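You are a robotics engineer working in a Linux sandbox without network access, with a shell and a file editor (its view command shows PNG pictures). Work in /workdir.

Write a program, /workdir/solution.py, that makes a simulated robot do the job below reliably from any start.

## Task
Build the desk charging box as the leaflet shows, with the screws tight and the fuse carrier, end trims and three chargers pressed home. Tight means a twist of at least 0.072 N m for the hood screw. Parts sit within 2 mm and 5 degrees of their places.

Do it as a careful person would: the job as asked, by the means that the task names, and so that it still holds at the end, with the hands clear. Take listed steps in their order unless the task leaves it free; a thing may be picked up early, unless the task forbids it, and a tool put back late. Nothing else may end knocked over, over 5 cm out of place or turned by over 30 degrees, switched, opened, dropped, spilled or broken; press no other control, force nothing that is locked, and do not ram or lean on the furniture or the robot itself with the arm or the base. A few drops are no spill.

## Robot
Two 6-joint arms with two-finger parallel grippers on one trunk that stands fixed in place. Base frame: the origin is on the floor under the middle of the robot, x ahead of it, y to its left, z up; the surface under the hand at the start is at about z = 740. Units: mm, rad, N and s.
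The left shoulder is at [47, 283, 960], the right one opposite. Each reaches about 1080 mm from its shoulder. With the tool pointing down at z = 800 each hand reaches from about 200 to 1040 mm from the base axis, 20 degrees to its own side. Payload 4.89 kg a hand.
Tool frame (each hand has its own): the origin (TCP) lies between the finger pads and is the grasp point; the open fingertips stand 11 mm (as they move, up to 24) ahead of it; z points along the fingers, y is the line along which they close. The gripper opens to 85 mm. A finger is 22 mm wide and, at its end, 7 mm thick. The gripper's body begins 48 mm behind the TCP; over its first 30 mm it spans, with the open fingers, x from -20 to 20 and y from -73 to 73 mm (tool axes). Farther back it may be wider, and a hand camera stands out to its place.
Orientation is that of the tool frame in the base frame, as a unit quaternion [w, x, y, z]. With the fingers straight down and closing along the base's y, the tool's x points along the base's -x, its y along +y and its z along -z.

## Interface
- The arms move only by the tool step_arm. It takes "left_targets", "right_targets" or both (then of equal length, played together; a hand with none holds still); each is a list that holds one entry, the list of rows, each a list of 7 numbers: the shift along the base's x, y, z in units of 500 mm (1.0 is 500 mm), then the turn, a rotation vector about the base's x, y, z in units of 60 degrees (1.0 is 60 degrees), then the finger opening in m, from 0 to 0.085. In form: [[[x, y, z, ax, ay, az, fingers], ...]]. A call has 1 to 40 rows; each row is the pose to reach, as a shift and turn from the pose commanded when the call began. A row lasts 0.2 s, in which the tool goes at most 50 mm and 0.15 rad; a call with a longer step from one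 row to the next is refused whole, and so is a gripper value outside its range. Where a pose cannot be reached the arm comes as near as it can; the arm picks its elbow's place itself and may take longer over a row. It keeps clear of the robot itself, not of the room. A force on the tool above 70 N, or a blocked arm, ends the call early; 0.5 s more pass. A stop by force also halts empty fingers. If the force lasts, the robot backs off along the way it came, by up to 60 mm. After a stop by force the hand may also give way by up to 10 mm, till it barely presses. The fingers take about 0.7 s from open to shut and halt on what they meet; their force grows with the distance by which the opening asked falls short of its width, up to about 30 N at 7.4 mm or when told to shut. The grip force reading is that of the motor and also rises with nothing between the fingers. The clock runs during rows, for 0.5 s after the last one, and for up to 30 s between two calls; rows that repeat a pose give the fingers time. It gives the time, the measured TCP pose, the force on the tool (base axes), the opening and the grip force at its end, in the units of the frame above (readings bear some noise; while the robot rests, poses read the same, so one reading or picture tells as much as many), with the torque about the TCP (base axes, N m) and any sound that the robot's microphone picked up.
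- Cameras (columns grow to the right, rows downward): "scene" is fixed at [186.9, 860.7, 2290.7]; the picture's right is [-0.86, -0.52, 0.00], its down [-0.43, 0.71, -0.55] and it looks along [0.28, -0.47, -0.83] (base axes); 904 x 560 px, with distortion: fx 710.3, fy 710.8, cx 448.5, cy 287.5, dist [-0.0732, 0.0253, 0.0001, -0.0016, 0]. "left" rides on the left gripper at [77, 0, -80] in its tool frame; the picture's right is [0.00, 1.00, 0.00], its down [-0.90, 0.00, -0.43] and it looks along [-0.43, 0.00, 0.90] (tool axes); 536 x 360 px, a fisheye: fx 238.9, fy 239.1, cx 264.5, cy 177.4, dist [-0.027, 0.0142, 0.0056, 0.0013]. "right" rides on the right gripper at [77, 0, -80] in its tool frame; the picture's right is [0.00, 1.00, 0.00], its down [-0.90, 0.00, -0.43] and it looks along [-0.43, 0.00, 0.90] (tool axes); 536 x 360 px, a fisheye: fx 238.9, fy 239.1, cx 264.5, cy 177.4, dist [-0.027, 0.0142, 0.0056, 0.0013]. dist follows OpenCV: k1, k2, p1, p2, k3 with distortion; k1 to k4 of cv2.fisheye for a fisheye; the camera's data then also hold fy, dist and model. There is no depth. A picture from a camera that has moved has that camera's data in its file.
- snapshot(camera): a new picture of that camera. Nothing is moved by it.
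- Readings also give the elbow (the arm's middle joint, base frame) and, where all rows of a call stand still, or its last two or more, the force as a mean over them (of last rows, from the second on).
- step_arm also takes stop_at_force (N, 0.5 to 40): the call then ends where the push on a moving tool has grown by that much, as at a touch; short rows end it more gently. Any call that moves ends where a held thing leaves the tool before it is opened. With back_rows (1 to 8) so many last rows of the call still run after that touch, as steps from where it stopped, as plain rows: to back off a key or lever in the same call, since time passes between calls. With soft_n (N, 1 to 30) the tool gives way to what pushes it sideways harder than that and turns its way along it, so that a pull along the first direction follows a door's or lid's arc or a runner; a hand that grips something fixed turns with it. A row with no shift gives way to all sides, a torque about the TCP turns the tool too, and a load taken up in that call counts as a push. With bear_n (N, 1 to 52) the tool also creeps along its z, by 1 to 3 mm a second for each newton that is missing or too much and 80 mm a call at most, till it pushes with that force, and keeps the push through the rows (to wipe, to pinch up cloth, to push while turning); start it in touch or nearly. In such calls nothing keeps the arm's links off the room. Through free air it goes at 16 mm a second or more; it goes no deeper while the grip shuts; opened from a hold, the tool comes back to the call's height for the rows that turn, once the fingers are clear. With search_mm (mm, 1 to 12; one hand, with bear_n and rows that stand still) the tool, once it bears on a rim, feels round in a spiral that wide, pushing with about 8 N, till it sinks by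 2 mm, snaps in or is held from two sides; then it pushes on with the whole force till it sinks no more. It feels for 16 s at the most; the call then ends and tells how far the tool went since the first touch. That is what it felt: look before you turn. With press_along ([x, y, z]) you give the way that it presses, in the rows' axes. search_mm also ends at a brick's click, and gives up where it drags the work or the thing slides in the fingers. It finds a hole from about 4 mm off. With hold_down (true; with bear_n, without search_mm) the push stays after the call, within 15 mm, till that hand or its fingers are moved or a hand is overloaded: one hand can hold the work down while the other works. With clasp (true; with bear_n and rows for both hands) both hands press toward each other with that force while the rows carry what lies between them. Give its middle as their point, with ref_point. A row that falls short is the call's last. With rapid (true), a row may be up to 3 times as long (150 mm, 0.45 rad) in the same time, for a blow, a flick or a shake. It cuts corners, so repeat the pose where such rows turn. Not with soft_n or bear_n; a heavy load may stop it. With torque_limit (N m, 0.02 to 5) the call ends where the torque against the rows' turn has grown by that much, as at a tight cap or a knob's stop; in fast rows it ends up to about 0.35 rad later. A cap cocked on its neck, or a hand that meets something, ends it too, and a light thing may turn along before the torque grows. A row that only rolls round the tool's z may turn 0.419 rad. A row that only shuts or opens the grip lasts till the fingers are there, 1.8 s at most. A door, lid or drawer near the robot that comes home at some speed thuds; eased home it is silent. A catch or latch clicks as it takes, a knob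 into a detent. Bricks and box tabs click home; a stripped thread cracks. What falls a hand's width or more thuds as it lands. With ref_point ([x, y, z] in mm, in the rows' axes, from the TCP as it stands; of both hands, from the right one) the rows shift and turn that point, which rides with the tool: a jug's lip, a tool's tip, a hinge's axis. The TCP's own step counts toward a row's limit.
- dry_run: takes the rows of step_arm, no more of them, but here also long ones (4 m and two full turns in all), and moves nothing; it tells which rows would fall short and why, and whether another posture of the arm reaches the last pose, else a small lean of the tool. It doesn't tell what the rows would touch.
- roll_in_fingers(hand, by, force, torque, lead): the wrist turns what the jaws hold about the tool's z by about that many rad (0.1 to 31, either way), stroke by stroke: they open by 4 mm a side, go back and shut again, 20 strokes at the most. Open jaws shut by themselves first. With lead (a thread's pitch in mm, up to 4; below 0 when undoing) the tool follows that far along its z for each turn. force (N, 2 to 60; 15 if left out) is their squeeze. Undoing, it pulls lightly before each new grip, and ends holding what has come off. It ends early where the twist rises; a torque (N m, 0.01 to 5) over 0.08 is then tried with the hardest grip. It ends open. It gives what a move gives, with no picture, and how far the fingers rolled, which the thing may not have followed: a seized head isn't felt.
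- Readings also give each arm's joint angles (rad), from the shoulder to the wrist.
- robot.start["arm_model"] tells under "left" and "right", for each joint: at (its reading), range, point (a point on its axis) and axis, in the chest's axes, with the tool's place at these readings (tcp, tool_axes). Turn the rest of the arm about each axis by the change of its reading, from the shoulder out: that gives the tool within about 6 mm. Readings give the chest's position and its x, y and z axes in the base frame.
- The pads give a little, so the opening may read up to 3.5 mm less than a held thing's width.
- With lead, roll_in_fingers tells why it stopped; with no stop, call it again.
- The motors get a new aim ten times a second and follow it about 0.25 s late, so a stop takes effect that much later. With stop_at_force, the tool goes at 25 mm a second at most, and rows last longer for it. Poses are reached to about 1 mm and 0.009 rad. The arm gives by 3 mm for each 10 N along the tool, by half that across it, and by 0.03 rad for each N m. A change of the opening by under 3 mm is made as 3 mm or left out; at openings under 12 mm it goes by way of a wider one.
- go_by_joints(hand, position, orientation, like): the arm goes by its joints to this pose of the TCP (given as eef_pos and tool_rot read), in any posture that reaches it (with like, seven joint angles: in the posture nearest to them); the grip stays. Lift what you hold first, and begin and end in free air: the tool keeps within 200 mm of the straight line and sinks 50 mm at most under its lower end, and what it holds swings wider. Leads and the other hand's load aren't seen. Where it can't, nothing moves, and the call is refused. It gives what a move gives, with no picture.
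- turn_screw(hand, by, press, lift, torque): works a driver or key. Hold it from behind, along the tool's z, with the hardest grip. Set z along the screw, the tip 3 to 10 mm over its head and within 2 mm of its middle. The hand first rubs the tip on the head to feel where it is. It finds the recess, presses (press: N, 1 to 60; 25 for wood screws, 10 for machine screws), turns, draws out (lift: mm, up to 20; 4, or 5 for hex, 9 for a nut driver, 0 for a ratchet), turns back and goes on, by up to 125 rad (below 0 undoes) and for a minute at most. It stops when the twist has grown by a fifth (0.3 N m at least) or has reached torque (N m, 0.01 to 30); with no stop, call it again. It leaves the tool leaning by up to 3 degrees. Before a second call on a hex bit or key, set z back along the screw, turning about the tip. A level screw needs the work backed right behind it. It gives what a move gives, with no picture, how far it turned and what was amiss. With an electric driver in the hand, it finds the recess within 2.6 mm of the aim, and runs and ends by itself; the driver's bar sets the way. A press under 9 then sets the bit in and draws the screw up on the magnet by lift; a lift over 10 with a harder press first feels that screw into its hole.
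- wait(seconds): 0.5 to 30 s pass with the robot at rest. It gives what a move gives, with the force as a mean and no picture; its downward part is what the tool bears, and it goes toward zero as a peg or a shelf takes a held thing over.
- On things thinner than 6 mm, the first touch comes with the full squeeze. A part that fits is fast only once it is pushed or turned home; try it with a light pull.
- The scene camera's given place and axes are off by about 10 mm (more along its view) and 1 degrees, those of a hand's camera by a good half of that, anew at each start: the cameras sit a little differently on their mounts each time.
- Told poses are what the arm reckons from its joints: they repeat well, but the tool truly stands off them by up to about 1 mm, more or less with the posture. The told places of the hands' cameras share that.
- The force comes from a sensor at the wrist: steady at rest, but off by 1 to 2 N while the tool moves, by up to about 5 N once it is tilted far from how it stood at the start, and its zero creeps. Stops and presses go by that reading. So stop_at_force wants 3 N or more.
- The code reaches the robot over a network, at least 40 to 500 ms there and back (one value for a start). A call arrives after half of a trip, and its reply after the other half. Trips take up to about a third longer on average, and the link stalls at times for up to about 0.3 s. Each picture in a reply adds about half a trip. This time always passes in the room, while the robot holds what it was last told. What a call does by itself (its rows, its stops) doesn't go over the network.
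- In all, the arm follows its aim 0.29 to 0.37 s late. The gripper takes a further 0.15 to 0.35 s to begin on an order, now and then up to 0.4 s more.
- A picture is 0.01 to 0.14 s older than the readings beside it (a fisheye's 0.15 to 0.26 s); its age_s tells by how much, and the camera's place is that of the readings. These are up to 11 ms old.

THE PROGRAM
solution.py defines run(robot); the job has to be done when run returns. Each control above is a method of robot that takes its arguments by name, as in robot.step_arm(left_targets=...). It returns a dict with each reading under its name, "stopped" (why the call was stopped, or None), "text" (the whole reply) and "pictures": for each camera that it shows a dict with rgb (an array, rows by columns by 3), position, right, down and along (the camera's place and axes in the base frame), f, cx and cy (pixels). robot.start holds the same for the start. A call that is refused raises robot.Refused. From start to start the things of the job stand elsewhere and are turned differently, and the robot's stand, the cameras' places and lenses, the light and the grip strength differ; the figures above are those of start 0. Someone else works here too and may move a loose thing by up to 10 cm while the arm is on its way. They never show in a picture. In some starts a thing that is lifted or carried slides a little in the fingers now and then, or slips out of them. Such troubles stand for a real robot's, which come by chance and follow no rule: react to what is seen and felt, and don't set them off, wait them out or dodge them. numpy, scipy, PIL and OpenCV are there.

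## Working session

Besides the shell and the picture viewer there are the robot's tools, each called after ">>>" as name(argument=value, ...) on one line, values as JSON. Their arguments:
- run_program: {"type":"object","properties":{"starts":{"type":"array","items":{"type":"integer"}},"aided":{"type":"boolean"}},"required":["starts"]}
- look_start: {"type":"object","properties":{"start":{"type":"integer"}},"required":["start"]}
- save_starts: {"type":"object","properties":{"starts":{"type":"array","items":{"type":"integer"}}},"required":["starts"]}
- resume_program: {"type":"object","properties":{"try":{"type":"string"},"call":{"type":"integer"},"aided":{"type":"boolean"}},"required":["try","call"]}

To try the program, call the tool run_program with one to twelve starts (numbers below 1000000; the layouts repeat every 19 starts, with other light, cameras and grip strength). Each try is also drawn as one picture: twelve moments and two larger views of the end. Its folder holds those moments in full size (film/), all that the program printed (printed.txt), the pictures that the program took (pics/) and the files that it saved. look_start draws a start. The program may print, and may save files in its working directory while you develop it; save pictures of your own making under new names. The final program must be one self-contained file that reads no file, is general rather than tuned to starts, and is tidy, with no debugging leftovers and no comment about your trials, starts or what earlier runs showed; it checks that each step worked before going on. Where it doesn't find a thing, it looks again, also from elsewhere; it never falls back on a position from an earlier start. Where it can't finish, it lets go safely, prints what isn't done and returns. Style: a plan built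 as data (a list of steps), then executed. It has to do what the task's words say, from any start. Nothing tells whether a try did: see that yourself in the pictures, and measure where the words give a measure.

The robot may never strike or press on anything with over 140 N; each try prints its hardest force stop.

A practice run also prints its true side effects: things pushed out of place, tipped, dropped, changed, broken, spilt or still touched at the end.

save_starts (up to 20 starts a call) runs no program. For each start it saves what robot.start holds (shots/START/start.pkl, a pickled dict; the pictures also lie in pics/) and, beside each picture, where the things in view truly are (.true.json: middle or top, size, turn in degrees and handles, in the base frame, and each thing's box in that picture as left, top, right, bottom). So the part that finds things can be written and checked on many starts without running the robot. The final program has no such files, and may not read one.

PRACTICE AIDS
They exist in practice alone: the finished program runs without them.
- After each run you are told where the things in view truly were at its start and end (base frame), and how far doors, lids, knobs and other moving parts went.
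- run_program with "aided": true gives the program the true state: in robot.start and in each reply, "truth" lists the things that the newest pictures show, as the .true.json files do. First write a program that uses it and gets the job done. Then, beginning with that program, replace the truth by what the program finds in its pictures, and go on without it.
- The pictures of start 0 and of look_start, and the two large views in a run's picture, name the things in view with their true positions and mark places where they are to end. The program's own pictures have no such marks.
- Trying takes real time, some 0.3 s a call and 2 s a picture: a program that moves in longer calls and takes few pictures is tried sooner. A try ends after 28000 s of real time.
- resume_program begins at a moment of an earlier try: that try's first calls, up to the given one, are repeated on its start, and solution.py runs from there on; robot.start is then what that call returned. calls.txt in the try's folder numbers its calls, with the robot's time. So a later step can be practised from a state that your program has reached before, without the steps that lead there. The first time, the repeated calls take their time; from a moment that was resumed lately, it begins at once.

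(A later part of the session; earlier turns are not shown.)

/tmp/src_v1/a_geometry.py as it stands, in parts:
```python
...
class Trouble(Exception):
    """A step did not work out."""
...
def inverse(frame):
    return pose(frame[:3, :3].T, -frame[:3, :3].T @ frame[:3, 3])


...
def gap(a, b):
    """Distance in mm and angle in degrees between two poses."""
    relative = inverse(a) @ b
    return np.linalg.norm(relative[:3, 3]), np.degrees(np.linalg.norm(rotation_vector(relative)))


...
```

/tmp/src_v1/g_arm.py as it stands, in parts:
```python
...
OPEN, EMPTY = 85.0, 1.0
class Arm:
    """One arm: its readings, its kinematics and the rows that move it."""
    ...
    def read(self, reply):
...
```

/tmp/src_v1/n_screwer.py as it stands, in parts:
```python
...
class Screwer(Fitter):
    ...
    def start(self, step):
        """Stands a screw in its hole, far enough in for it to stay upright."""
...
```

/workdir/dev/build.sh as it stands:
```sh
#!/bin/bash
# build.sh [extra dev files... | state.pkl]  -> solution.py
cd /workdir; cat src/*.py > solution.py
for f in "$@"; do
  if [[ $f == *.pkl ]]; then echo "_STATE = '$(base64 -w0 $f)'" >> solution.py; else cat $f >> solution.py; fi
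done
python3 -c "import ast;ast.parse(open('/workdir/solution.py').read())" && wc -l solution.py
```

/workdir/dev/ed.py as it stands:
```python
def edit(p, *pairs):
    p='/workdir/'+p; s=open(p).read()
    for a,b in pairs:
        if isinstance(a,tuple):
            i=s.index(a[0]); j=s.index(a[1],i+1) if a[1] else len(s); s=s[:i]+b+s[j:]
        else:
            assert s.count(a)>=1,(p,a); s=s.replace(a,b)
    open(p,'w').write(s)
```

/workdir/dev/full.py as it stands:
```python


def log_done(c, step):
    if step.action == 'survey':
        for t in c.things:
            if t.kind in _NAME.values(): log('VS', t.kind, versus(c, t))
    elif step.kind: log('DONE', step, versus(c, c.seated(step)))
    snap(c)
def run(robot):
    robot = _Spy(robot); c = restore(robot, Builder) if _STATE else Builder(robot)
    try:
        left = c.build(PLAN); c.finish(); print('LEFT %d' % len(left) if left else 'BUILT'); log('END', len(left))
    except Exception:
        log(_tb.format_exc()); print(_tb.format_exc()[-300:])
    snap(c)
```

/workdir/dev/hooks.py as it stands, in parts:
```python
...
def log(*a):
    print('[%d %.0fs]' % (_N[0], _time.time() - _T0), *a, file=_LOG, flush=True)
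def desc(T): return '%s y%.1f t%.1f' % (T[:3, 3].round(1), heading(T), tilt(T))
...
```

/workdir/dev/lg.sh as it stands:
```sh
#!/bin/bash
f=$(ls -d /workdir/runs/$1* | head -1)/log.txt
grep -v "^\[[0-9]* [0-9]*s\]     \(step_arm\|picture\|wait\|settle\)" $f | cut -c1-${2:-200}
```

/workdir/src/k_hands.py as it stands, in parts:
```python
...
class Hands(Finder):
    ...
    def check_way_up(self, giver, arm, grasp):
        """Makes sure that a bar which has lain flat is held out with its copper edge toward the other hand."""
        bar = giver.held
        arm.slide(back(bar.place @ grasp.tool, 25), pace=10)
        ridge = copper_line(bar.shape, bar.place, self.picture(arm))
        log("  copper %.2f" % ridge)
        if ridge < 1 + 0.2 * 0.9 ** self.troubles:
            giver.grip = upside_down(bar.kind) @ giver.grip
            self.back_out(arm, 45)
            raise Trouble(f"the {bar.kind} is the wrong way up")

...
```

View /workdir/pics/a.png

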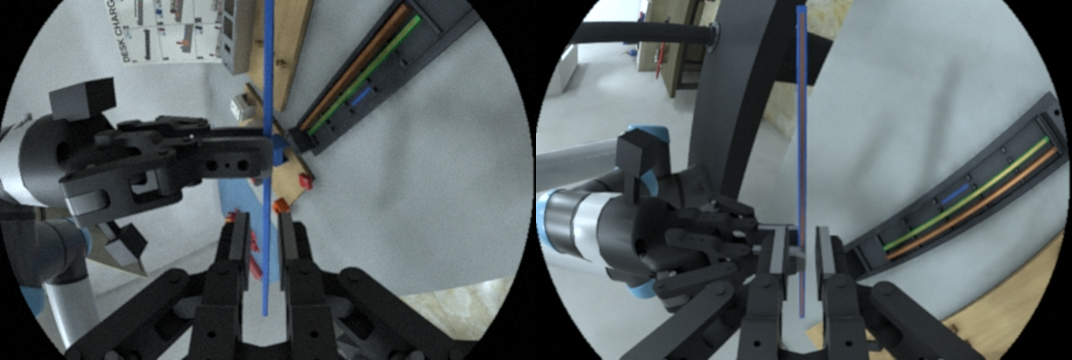

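```bash
cd /workdir && python3 - <<'E'
exec(open('/workdir/dev/ed.py').read())
edit('src/k_hands.py',("ridge < 1 + 0.2 * 0.9 ** self.troubles:","ridge < 1.1 - 0.02 * self.troubles:"))
E
cat > dev/chaos.py <<'E'
# practice only: opens the fingers in mid-carry, to exercise the recovery
_CH = dict(rng=None, done=set())
_P = {'green bar': .4, 'brown bar': .4, 'blue bar': .4, 'hood': .2, 'driver': 0, 'screw': .12, 'fuse carrier': .25, 'trim': .2, 'charger': .15}
_send = Arm.send
def _csend(self, poses, **o):
    if _CH['rng'] is None: _CH['rng'] = np.random.default_rng(int(self.robot.start['pictures']['left']['rgb'][::7, ::7].sum()))
    rng, t = _CH['rng'], self.held
    if t is None or o or len(poses) < 5 or gap(poses[0], poses[-1])[0] < 60 or id(t) in _CH['done'] or rng.random() > _P.get(t.kind, .12):
        return _send(self, poses, **o)
    _CH['done'].add(id(t)); k = int(rng.integers(1, len(poses) + 1))
    if k > 3 and _send(self, poses[:k - 3]): return 'stopped'
    self.asked = min(OPEN, self.width + 14); self.held = None
    _send(self, poses[max(0, k - 3):k] + [poses[k - 1]] * 2)
    t.place, t.lost = self.tool @ inverse(self.grip), True
    log('CHAOS', t.kind, desc(t.place))
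    raise Trouble(f"the {t.kind} was released (test)")
Arm.send = _csend
E
dev/build.sh dev/hooks.py dev/full.py dev/chaos.py
```

```text
3081 solution.py
```

>>> run_program(starts=[114,116,118,120,122,124,126,128], aided=true)

```text
start 114: the program ran to its end; ended at 586 s after 225 calls; force stops 0; side effects: none; picture: runs/040_start114/film.png
truly, at the start (base frame, mm): charging box foot middle [672.0, 4.0, 762.0], turned -94.0 degrees; green busbar middle [797.0, -15.0, 767.0], turned -90.0 degrees; brown busbar middle [833.0, -15.0, 771.0], turned -90.0 degrees; blue busbar middle [869.0, -15.0, 771.0], turned -90.0 degrees; fuse block middle [685.0, 438.0, 761.0], turned -110.0 degrees; switch module middle [744.0, 365.0, 774.0], turned -91.0 degrees; socket module middle [676.0, 358.0, 772.0], turned -128.0 degrees; socket module middle [924.0, 361.0, 772.0], turned -175.0 degrees; socket module middle [918.0, 203.0, 768.0], turned -79.0 degrees; usb module middle [769.0, 297.0, 772.0], turned 105.0 degrees; window hood middle [933.0, -15.0, 775.0], turned -90.0 degrees; fuse carrier middle [797.0, 226.0, 756.0], turned -87.0 degrees; hood screw middle [651.0, -459.0, 743.0], turned 125.0 degrees; end trim middle [746.0, -302.0, 758.0], turned 0.0 degrees; end trim middle [746.0, -397.0, 758.0], turned 0.0 degrees; cube charger middle [826.0, -295.0, 778.0], turned -90.0 degrees
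truly, at the end (base frame, mm): charging box foot middle [672.0, 4.0, 762.0], turned -94.0 degrees; green busbar middle [682.0, -30.0, 753.0], turned -94.0 degrees; brown busbar middle [833.0, -15.0, 771.0], turned -90.0 degrees; blue busbar middle [869.0, -15.0, 771.0], turned -90.0 degrees; fuse block middle [685.0, 438.0, 761.0], turned -110.0 degrees; switch module middle [744.0, 365.0, 774.0], turned -91.0 degrees; socket module middle [676.0, 358.0, 772.0], turned -128.0 degrees; socket module middle [924.0, 361.0, 772.0], turned -175.0 degrees; socket module middle [918.0, 203.0, 768.0], turned -79.0 degrees; usb module middle [769.0, 297.0, 772.0], turned 105.0 degrees; window hood middle [933.0, -15.0, 775.0], turned -90.0 degrees; fuse carrier middle [797.0, 226.0, 756.0], turned -87.0 degrees; hood screw middle [690.0, -282.0, 760.0], turned -90.0 degrees; hood screw middle [689.0, -316.0, 760.0], turned -90.0 degrees; hood screw middle [689.0, -350.0, 760.0], turned -90.0 degrees; hood screw middle [651.0, -459.0, 743.0], turned 125.0 degrees
fit green bar: the green bar was released (test)
fit green bar: the fingers do not get at the green bar
fit green bar: the fingers do not get at the green bar
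fit green bar: the green bar does not show where it was
fit green bar: the fingers do not get at the green bar
fit green bar: the fingers do not get at the green bar
fit green bar: the fingers do not get at the green bar
fit green bar: the fingers do not get at the green bar
fit green bar: the fingers did not close on the green bar
fit green bar: the fingers do not get at the green bar
LEFT 33

start 116: the program ran to its end; ended at 1965 s after 959 calls; force stops 0; side effects: none; picture: runs/040_start116/film.png
truly, at the start (base frame, mm): charging box foot middle [562.0, 67.0, 762.0], turned 109.0 degrees; green busbar middle [747.0, 35.0, 767.0], turned -90.0 degrees; brown busbar middle [783.0, 35.0, 771.0], turned -90.0 degrees; blue busbar middle [819.0, 35.0, 771.0], turned -90.0 degrees; fuse block middle [823.0, 474.0, 765.0], turned -43.0 degrees; switch module middle [664.0, 402.0, 774.0], turned -67.0 degrees; socket module middle [676.0, 503.0, 766.0], turned 136.0 degrees; socket module middle [810.0, 366.0, 772.0], turned 85.0 degrees; socket module middle [831.0, 255.0, 766.0], turned -98.0 degrees; usb module middle [745.0, 330.0, 772.0], turned -90.0 degrees; window hood middle [883.0, 35.0, 775.0], turned -90.0 degrees; fuse carrier middle [689.0, 302.0, 758.0], turned 82.0 degrees; hood screw middle [640.0, -230.0, 760.0], turned -90.0 degrees; hood screw middle [640.0, -264.0, 760.0], turned -90.0 degrees; hood screw middle [733.0, -301.0, 756.0], turned 60.0 degrees; end trim middle [701.0, -227.0, 758.0], turned -132.0 degrees
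truly, at the end (base frame, mm): charging box foot middle [560.0, 67.0, 762.0], turned 110.0 degrees; fuse block middle [600.0, -44.0, 761.0], turned -70.0 degrees; switch module middle [584.0, 2.0, 770.0], turned -70.0 degrees; socket module middle [549.0, 99.0, 768.0], turned 110.0 degrees; socket module middle [566.0, 50.0, 768.0], turned 110.0 degrees; socket module middle [531.0, 148.0, 768.0], turned 110.0 degrees; usb module middle [514.0, 197.0, 768.0], turned 110.0 degrees; window hood middle [557.0, 76.0, 771.0], turned 109.0 degrees; fuse carrier middle [600.0, -44.0, 776.0], turned 110.0 degrees; end trim middle [613.0, -83.0, 793.0], turned -71.0 degrees; end trim middle [500.0, 235.0, 793.0], turned 109.0 degrees; cube charger middle [549.0, 99.0, 793.0], turned 110.0 degrees; cube charger middle [531.0, 148.0, 793.0], turned 110.0 degrees; cube charger middle [566.0, 50.0, 793.0], turned 110.0 degrees
fit green bar: the green bar was released (test)
fit brown bar: the brown bar was released (test)
fit usb: the usb was released (test)
BUILT

start 118: the program ran to its end; ended at 2303 s after 1127 calls; force stops 0; side effects: none; picture: runs/040_start118/film.png
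truly, at the start (base frame, mm): charging box foot middle [597.0, -97.0, 762.0], turned -116.0 degrees; green busbar middle [787.0, -72.0, 767.0], turned -92.0 degrees; brown busbar middle [823.0, -73.0, 771.0], turned -92.0 degrees; blue busbar middle [859.0, -74.0, 771.0], turned -92.0 degrees; fuse block middle [665.0, 320.0, 765.0], turned -31.0 degrees; switch module middle [799.0, 304.0, 774.0], turned -54.0 degrees; socket module middle [920.0, 350.0, 772.0], turned 28.0 degrees; socket module middle [893.0, 282.0, 772.0], turned -90.0 degrees; socket module middle [892.0, 172.0, 766.0], turned -179.0 degrees; usb module middle [763.0, 214.0, 772.0], turned 140.0 degrees; window hood middle [923.0, -77.0, 775.0], turned -92.0 degrees; fuse carrier middle [655.0, 139.0, 746.0], turned 10.0 degrees; hood screw middle [653.0, -388.0, 743.0], turned 105.0 degrees; hood screw middle [689.0, -464.0, 755.0], turned -101.0 degrees; end trim middle [747.0, -350.0, 758.0], turned 0.0 degrees; end trim middle [747.0, -445.0, 758.0], turned 0.0 degrees
truly, at the end (base frame, mm): charging box foot middle [597.0, -98.0, 762.0], turned -116.0 degrees; switch module middle [628.0, -35.0, 770.0], turned -116.0 degrees; socket module middle [583.0, -129.0, 768.0], turned -116.0 degrees; socket module middle [561.0, -176.0, 768.0], turned -116.0 degrees; usb module middle [537.0, -223.0, 768.0], turned 64.0 degrees; window hood middle [594.0, -107.0, 771.0], turned -116.0 degrees; fuse carrier middle [649.0, 8.0, 776.0], turned 64.0 degrees; hood screw middle [533.0, -265.0, 783.0], turned -139.0 degrees; hood screw middle [506.0, -252.0, 783.0], turned -103.0 degrees; end trim middle [521.0, -259.0, 793.0], turned 64.0 degrees; end trim middle [667.0, 45.0, 793.0], turned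 64.0 degrees; cube charger middle [583.0, -129.0, 793.0], turned -116.0 degrees; cube charger middle [561.0, -176.0, 793.0], turned -116.0 degrees; cube charger middle [606.0, -82.0, 793.0], turned -116.0 degrees
fit green bar: the green bar was released (test)
fit blue bar: the blue bar left the fingers
fit blue bar: the blue bar was released (test)
fit blue bar: the blue bar does not show where it was
fit fuse carrier: the fuse carrier was released (test)
fit trim: the trim was released (test)
BUILT

start 120: the program ran to its end; ended at 3409 s after 1531 calls; force stops 0; side effects: none; picture: runs/040_start120/film.png
truly, at the start (base frame, mm): charging box foot middle [557.0, -35.0, 762.0], turned -85.0 degrees; green busbar middle [697.0, -15.0, 767.0], turned -90.0 degrees; brown busbar middle [733.0, -15.0, 771.0], turned -90.0 degrees; blue busbar middle [769.0, -15.0, 771.0], turned -90.0 degrees; fuse block middle [584.0, 356.0, 765.0], turned -36.0 degrees; switch module middle [706.0, 433.0, 768.0], turned -154.0 degrees; socket module middle [811.0, 419.0, 772.0], turned 44.0 degrees; socket module middle [795.0, 330.0, 772.0], turned -90.0 degrees; socket module middle [795.0, 265.0, 772.0], turned -90.0 degrees; usb module middle [702.0, 293.0, 772.0], turned 99.0 degrees; window hood middle [833.0, -15.0, 775.0], turned -90.0 degrees; fuse carrier middle [695.0, 206.0, 746.0], turned 103.0 degrees; hood screw middle [594.0, -459.0, 755.0], turned 114.0 degrees; end trim middle [647.0, -300.0, 758.0], turned 0.0 degrees; end trim middle [647.0, -395.0, 758.0], turned 0.0 degrees; cube charger middle [727.0, -292.0, 778.0], turned -90.0 degrees
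truly, at the end (base frame, mm): charging box foot middle [560.0, -38.0, 762.0], turned -84.0 degrees; switch module middle [554.0, 32.0, 770.0], turned 96.0 degrees; socket module middle [559.0, -19.0, 768.0], turned -84.0 degrees; socket module middle [564.0, -71.0, 768.0], turned -84.0 degrees; usb module middle [574.0, -175.0, 768.0], turned 95.0 degrees; window hood middle [561.0, -47.0, 771.0], turned -84.0 degrees; fuse carrier middle [549.0, 80.0, 776.0], turned 95.0 degrees; end trim middle [578.0, -215.0, 793.0], turned 95.0 degrees; end trim middle [545.0, 121.0, 793.0], turned 95.0 degrees; cube charger middle [569.0, -124.0, 793.0], turned -84.0 degrees; cube charger middle [564.0, -71.0, 793.0], turned -85.0 degrees; cube charger middle [559.0, -19.0, 793.0], turned -84.0 degrees
fit blue bar: the blue bar was released (test)
fit blue bar: the fingers did not close on the blue bar
fit blue bar: the blue bar left the fingers
fit blue bar: the blue bar is the wrong way up
fit blue bar: the blue bar has slid too far in the fingers
fit fuse block: the fuse block was released (test)
fit socket: the socket was released (test)
fit socket: the box does not show where it was
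fit socket: the socket was released (test)
fit socket: the socket does not show where it was
start screw: the screw was released (test)
start screw: the screw was released (test)
start screw: the screw was released (test)
BUILT

start 122: the program ran to its end; ended at 2474 s after 1033 calls; force stops 0; side effects: none; picture: runs/040_start122/film.png
truly, at the start (base frame, mm): charging box foot middle [520.0, 78.0, 762.0], turned -62.0 degrees; green busbar middle [697.0, 85.0, 767.0], turned -90.0 degrees; brown busbar middle [733.0, 85.0, 771.0], turned -90.0 degrees; blue busbar middle [769.0, 85.0, 771.0], turned -90.0 degrees; fuse block middle [626.0, 488.0, 765.0], turned -15.0 degrees; switch module middle [728.0, 494.0, 774.0], turned 130.0 degrees; socket module middle [795.0, 495.0, 772.0], turned -90.0 degrees; socket module middle [845.0, 431.0, 766.0], turned -70.0 degrees; socket module middle [760.0, 299.0, 767.0], turned -90.0 degrees; usb module middle [576.0, 396.0, 772.0], turned -26.0 degrees; window hood middle [833.0, 85.0, 775.0], turned -90.0 degrees; fuse carrier middle [611.0, 307.0, 746.0], turned -120.0 degrees; hood screw middle [557.0, -201.0, 748.0], turned -126.0 degrees; hood screw middle [590.0, -248.0, 760.0], turned -90.0 degrees; hood screw middle [595.0, -341.0, 756.0], turned 160.0 degrees; end trim middle [647.0, -200.0, 758.0], turned 0.0 degrees
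truly, at the end (base frame, mm): charging box foot middle [518.0, 73.0, 762.0], turned -61.0 degrees; switch module middle [484.0, 134.0, 770.0], turned 119.0 degrees; socket module middle [510.0, 89.0, 768.0], turned -61.0 degrees; socket module middle [534.0, 44.0, 768.0], turned -61.0 degrees; socket module middle [560.0, -2.0, 768.0], turned -62.0 degrees; usb module middle [584.0, -48.0, 768.0], turned -62.0 degrees; window hood middle [522.0, 64.0, 771.0], turned -61.0 degrees; fuse carrier middle [461.0, 177.0, 776.0], turned 119.0 degrees; end trim middle [441.0, 213.0, 793.0], turned 119.0 degrees; end trim middle [603.0, -84.0, 793.0], turned -61.0 degrees; cube charger middle [510.0, 89.0, 793.0], turned -61.0 degrees; cube charger middle [534.0, 44.0, 793.0], turned -61.0 degrees; cube charger middle [560.0, -2.0, 793.0], turned -62.0 degrees
fit brown bar: the brown bar left the fingers
fit brown bar: the brown bar was released (test)
fit blue bar: the blue bar was released (test)
start screw: the screw was released (test)
fit charger: the charger left the fingers
fit charger: the charger was released (test)
BUILT

start 124: the program ran to its end; ended at 2720 s after 1163 calls; force stops 0; side effects: none; picture: runs/040_start124/film.png
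truly, at the start (base frame, mm): charging box foot middle [668.0, 98.0, 762.0], turned 125.0 degrees; green busbar middle [847.0, 85.0, 767.0], turned -90.0 degrees; brown busbar middle [883.0, 85.0, 771.0], turned -90.0 degrees; blue busbar middle [919.0, 85.0, 771.0], turned -90.0 degrees; fuse block middle [877.0, 359.0, 765.0], turned 79.0 degrees; switch module middle [835.0, 505.0, 774.0], turned -13.0 degrees; socket module middle [948.0, 529.0, 772.0], turned 121.0 degrees; socket module middle [937.0, 448.0, 772.0], turned -85.0 degrees; socket module middle [949.0, 356.0, 772.0], turned 122.0 degrees; usb module middle [744.0, 394.0, 772.0], turned 44.0 degrees; window hood middle [983.0, 85.0, 775.0], turned -90.0 degrees; fuse carrier middle [730.0, 340.0, 758.0], turned -79.0 degrees; end trim middle [797.0, -200.0, 758.0], turned 0.0 degrees; end trim middle [811.0, -315.0, 758.0], turned -48.0 degrees; cube charger middle [877.0, -192.0, 778.0], turned -90.0 degrees; cube charger middle [877.0, -260.0, 778.0], turned -90.0 degrees
truly, at the end (base frame, mm): charging box foot middle [667.0, 95.0, 762.0], turned 125.0 degrees; switch module middle [708.0, 38.0, 770.0], turned -55.0 degrees; socket module middle [649.0, 123.0, 768.0], turned 125.0 degrees; socket module middle [619.0, 166.0, 768.0], turned 125.0 degrees; usb module middle [588.0, 209.0, 768.0], turned -55.0 degrees; window hood middle [662.0, 102.0, 771.0], turned 125.0 degrees; fuse carrier middle [736.0, -2.0, 776.0], turned -55.0 degrees; end trim middle [759.0, -36.0, 793.0], turned -55.0 degrees; end trim middle [565.0, 240.0, 793.0], turned -55.0 degrees; cube charger middle [619.0, 166.0, 793.0], turned 125.0 degrees; cube charger middle [649.0, 123.0, 793.0], turned 125.0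 degrees; cube charger middle [678.0, 81.0, 793.0], turned 125.0 degrees
fit socket: the socket was released (test)
fit socket: the socket was released (test)
start screw: the screw left the fingers
start screw: the screw was released (test)
fit charger: the charger was released (test)
fit charger: the charger was released (test)
BUILT

start 126: the program ran to its end; ended at 776 s after 299 calls; force stops 0; side effects: none; picture: runs/040_start126/film.png
truly, at the start (base frame, mm): charging box foot middle [556.0, -13.0, 762.0], turned 76.0 degrees; green busbar middle [697.0, -15.0, 767.0], turned -90.0 degrees; brown busbar middle [733.0, -15.0, 771.0], turned -90.0 degrees; blue busbar middle [769.0, -15.0, 771.0], turned -90.0 degrees; fuse block middle [575.0, 418.0, 765.0], turned 2.0 degrees; switch module middle [678.0, 399.0, 774.0], turned 83.0 degrees; socket module middle [796.0, 403.0, 772.0], turned -59.0 degrees; socket module middle [721.0, 276.0, 772.0], turned -15.0 degrees; socket module middle [782.0, 249.0, 772.0], turned -95.0 degrees; usb module middle [643.0, 243.0, 772.0], turned 17.0 degrees; window hood middle [833.0, -15.0, 775.0], turned -90.0 degrees; fuse carrier middle [558.0, 244.0, 758.0], turned -116.0 degrees; hood screw middle [772.0, -240.0, 743.0], turned 153.0 degrees; hood screw middle [619.0, -277.0, 756.0], turned 72.0 degrees; hood screw middle [590.0, -348.0, 760.0], turned -90.0 degrees; end trim middle [658.0, -276.0, 758.0], turned 157.0 degrees
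truly, at the end (base frame, mm): charging box foot middle [543.0, 32.0, 762.0], turned 78.0 degrees; green busbar middle [549.0, 66.0, 753.0], turned -102.0 degrees; brown busbar middle [733.0, -15.0, 771.0], turned -90.0 degrees; blue busbar middle [769.0, -15.0, 771.0], turned -90.0 degrees; fuse block middle [575.0, 418.0, 765.0], turned 2.0 degrees; switch module middle [649.0, 350.0, 774.0], turned 84.0 degrees; socket module middle [796.0, 403.0, 772.0], turned -59.0 degrees; socket module middle [721.0, 276.0, 772.0], turned -15.0 degrees; socket module middle [782.0, 249.0, 772.0], turned -95.0 degrees; usb module middle [643.0, 243.0, 772.0], turned 17.0 degrees; window hood middle [833.0, -15.0, 775.0], turned -90.0 degrees; fuse carrier middle [558.0, 244.0, 758.0], turned -116.0 degrees; hood screw middle [772.0, -240.0, 743.0], turned 153.0 degrees; hood screw middle [619.0, -277.0, 756.0], turned 72.0 degrees; hood screw middle [590.0, -348.0, 760.0], turned -90.0 degrees; end trim middle [658.0, -276.0, 758.0], turned 157.0 degrees
fit green bar: the green bar was released (test)
fit green bar: the green bar does not show where it was
fit green bar: the fingers met something on their way to the green bar
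fit green bar: the fingers met something on their way to the green bar
fit green bar: the fingers met something on their way to the green bar
fit green bar: the fingers met something on their way to the green bar
fit green bar: the fingers met something on their way to the green bar
fit green bar: the fingers met something on their way to the green bar
fit green bar: the fingers met something on their way to the green bar
fit green bar: the fingers did not close on the green bar
LEFT 33

start 128: the program ran to its end; ended at 1240 s after 490 calls; force stops 0; side effects: none; picture: runs/040_start128/film.png
truly, at the start (base frame, mm): charging box foot middle [659.0, 15.0, 762.0], turned -89.0 degrees; green busbar middle [747.0, 35.0, 767.0], turned -90.0 degrees; brown busbar middle [783.0, 35.0, 771.0], turned -90.0 degrees; blue busbar middle [819.0, 35.0, 771.0], turned -90.0 degrees; fuse block middle [743.0, 437.0, 765.0], turned -108.0 degrees; switch module middle [805.0, 348.0, 774.0], turned -160.0 degrees; socket module middle [900.0, 455.0, 766.0], turned 153.0 degrees; socket module middle [881.0, 375.0, 772.0], turned 3.0 degrees; socket module middle [848.0, 250.0, 769.0], turned 75.0 degrees; usb module middle [713.0, 294.0, 772.0], turned -147.0 degrees; window hood middle [883.0, 35.0, 775.0], turned -90.0 degrees; fuse carrier middle [720.0, 351.0, 758.0], turned -38.0 degrees; hood screw middle [639.0, -386.0, 756.0], turned -6.0 degrees; end trim middle [688.0, -249.0, 758.0], turned -125.0 degrees; end trim middle [697.0, -345.0, 758.0], turned 0.0 degrees; cube charger middle [777.0, -242.0, 778.0], turned -90.0 degrees
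truly, at the end (base frame, mm): charging box foot middle [655.0, 15.0, 762.0], turned -90.0 degrees; green busbar middle [655.0, -20.0, 753.0], turned -90.0 degrees; brown busbar middle [643.0, -20.0, 757.0], turned -90.0 degrees; blue busbar middle [670.0, -19.0, 757.0], turned -90.0 degrees; fuse block middle [815.0, 429.0, 765.0], turned -105.0 degrees; switch module middle [805.0, 348.0, 774.0], turned -160.0 degrees; socket module middle [900.0, 455.0, 766.0], turned 153.0 degrees; socket module middle [881.0, 375.0, 772.0], turned 3.0 degrees; socket module middle [862.0, 259.0, 768.0], turned 94.0 degrees; usb module middle [713.0, 294.0, 772.0], turned -147.0 degrees; window hood middle [907.0, 44.0, 775.0], turned -89.0 degrees; fuse carrier middle [720.0, 351.0, 758.0], turned -28.0 degrees; hood screw middle [640.0, -230.0, 760.0], turned -90.0 degrees; hood screw middle [737.0, -263.0, 756.0], turned 97.0 degrees; hood screw middle [640.0, -298.0, 760.0], turned -90.0 degrees; hood screw middle [639.0, -386.0, 756.0], turned -6.0 degrees
fit brown bar: the brown bar was released (test)
fit blue bar: the blue bar was released (test)
fit blue bar: the fingers did not close on the blue bar
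fit blue bar: the fingers did not close on the blue bar
fit blue bar: the fingers did not close on the blue bar
fit blue bar: the fingers do not get at the blue bar
fit blue bar: the fingers do not get at the blue bar
fit blue bar: the fingers do not get at the blue bar
fit blue bar: the fingers did not close on the blue bar
fit blue bar: the blue bar cannot be got into a useful hold
fit blue bar: the fingers do not get at the blue bar
LEFT 29
```

```bash
cd /workdir && for s in 126 128; do echo == $s; dev/lg.sh 040_start$s 125 | sed -n '/CHAOS/,$p' | grep -v "snap\|STEP\|large .* 0\.[0-3]\|  box\|press\|PRESS\|  bear\|  touch" | cut -d' ' -f1,3- | if [ $s = 126 ]; then head -16; else sed -n '/CHAOS blue/,$p' | head -52; fi; done
```

```text
== 126
[130 CHAOS green bar [564.4  20.6 793.9] y75.7 t0.1
[130 TROUBLE fit green bar the green bar was released (test)
[132 searching green bar
[138 large green bar 0.46 [562.7  20.6 762. ] y75.5 t0.0
[138 large green bar 0.56 [562.1  23.3 752. ] y75.7 t0.0
[138 large green bar 0.56 [562.1  23.4 752. ] y75.7 t0.0
[138 large green bar 0.56 [562.1  23.4 752. ] y75.7 t0.0
[138 large green bar 0.56 [562.1  23.4 752. ] y75.7 t0.0
[138 large green bar 0.56 [562.1  23.4 752. ] y75.7 t0.0
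[144 examine green bar 0.74 [570.9  22.9 750.7] y75.9 t44.9
[144 drag green bar left [-57.4  55.7   0. ] [567.4  23.8 782.4] y-104.1 t180.0
[147   confirm 0.24 [0.01 0.97 0.  ] [-0.  -0.   0.6]
[147 TROUBLE fit green bar the green bar does not show where it was
[153 examine green bar 0.57 [567.2  19.5 750.7] y75.7 t44.9
[153 drag green bar left [-40.8  68.8   0. ] [563.8  20.4 782.4] y-104.3 t180.0
[155   confirm 0.38 [0.01 1.42 0.  ] [ 0.  -0.   0.6]
== 128
[296 CHAOS blue bar [673.1 -19.5 793.8] y91.5 t0.2
[296 TROUBLE fit blue bar the blue bar was released (test)
[298 searching blue bar
[305 large blue bar 0.54 [661.6 -18.8 762. ] y91.4 t0.0
[305 large blue bar 0.64 [672.8 -19.8 752. ] y91.4 t0.0
[305 large blue bar 0.64 [672.8 -19.8 752. ] y91.4 t0.0
[305 large blue bar 0.64 [672.8 -19.8 752. ] y91.4 t0.0
[305 large blue bar 0.64 [672.8 -19.8 752. ] y91.4 t0.0
[305 large blue bar 0.64 [672.8 -19.8 752. ] y91.4 t0.0
[313 examine blue bar 0.51 [671.5 -19.8 752. ] y91.3 t0.0
[313 take blue bar left 5.0 [ 0.   0.  36.4] y-0.0 t180.0 7.0
[317   confirm 0.59 [ 0.   -0.73  0.  ] [ 0. -0. -0.]
[322 TROUBLE fit blue bar the fingers did not close on the blue bar
[330 examine blue bar 0.74 [663.  -18.4 753.4] y91.3 t45.4
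[330 drag blue bar right [ 35.1 -19.2   0. ] [669.4 -18.2 787.9] y-88.7 t180.0
[332   confirm 0.31 [ 0.   -0.46  0.  ] [ 0.  -0.  -0.1]
[340 examine blue bar 0.36 [702.  -38.6 756.4] y90.9 t38.6
[340 take blue bar right 5.0 [-11.4   0.   28.7] y180.0 t150.0 3.0
[342   confirm 0.52 [-0.   -0.49 -0.  ] [-0.   0.   0.1]
[347 TROUBLE fit blue bar the fingers did not close on the blue bar
[354 examine blue bar 0.32 [698.1 -25.4 756.1] y90.6 t38.6
[354 take blue bar left 5.0 [11.4  0.  28.7] y-0.0 t150.0 7.0
[358   confirm 0.38 [-0.    0.06  0.  ] [ 0.  -0.  -0.1]
[363 TROUBLE fit blue bar the fingers did not close on the blue bar
[365 searching blue bar
[372 large blue bar 0.47 [679.5 -19.8 752. ] y91.4 t0.0
[372 large blue bar 0.47 [679.5 -19.8 752. ] y91.4 t0.0
[372 large blue bar 0.52 [663.1 -20.2 764.5] y91.4 t90.0
[372 large blue bar 0.52 [663.1 -20.2 764.5] y91.4 t90.0
[372 large blue bar 0.52 [663.1 -20.2 764.5] y91.4 t90.0
[378 examine blue bar 0.67 [669.1 -19.7 750.1] y91.3 t37.4
[378 drag blue bar right [76.8 22.4  0. ] [674.6 -19.6 785.5] y-88.7 t180.0
[380   confirm 0.54 [ 0.   0.6 -0. ] [0.  0.  0.1]
[391 examine blue bar 0.35 [741.1   3.8 742.1] y91.4 t53.1
[391 TROUBLE fit blue bar the fingers do not get at the blue bar
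[399 examine blue bar 0.34 [739.3   2.4 742.1] y91.2 t53.1
[399 TROUBLE fit blue bar the fingers do not get at the blue bar
[406 examine blue bar 0.44 [757.2   3.4 731.7] y93.5 t8.5
[406 TROUBLE fit blue bar the fingers do not get at the blue bar
[407 searching blue bar
[414 large blue bar 0.41 [674.9 -21.2 762. ] y91.5 t0.0
[414 large blue bar 0.46 [677.8 -21.2 752. ] y91.5 t0.0
[414 large blue bar 0.46 [677.8 -21.3 752. ] y91.5 t0.0
[414 large blue bar 0.53 [662.8 -22.9 764.5] y91.2 t90.0
[414 large blue bar 0.53 [662.8 -22.9 764.5] y91.2 t90.0
[414 large blue bar 0.53 [662.8 -22.9 764.5] y91.2 t90.0
[419 examine blue bar 0.57 [663.2 -23.3 767.7] y91.3 t111.8
[419 take blue bar left 18.0 [-35.   23.7   9. ] y-0.0 t90.0 7.0
[424   confirm 0.51 [-0.04  5.09  0.08] [ 0.   0.  -0.4]
[431 TROUBLE fit blue bar the fingers did not close on the blue bar
[440 examine blue bar 0.70 [662.7 -21.7 763.3] y90.3 t111.0
[440 drag blue bar right [19.3 -5.1  0. ] [671.2 -21.6 787.3] y-89.7 t180.0
```

```bash
cd /workdir; ls; wc -l src/*.py; cp solution.py /tmp/solution_dev_chaos.py; cp dev/final_v1.py solution.py; echo restored
```

```text
dev
pics
runs
shots
solution.py
src
start0
   184 src/a_geometry.py
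   123 src/b_shape.py
   109 src/c_parts.py
   119 src/d_camera.py
   377 src/e_fit.py
   107 src/f_screws.py
   123 src/f_tchart.py
   152 src/g_arm.py
   141 src/h_grasps.py
   216 src/i_cell.py
   199 src/j_eyes.py
   220 src/j_finder.py
   401 src/k_hands.py
   204 src/m_fitter.py
   214 src/n_screwer.py
   100 src/p_plan.py
  2989 total
restored
```

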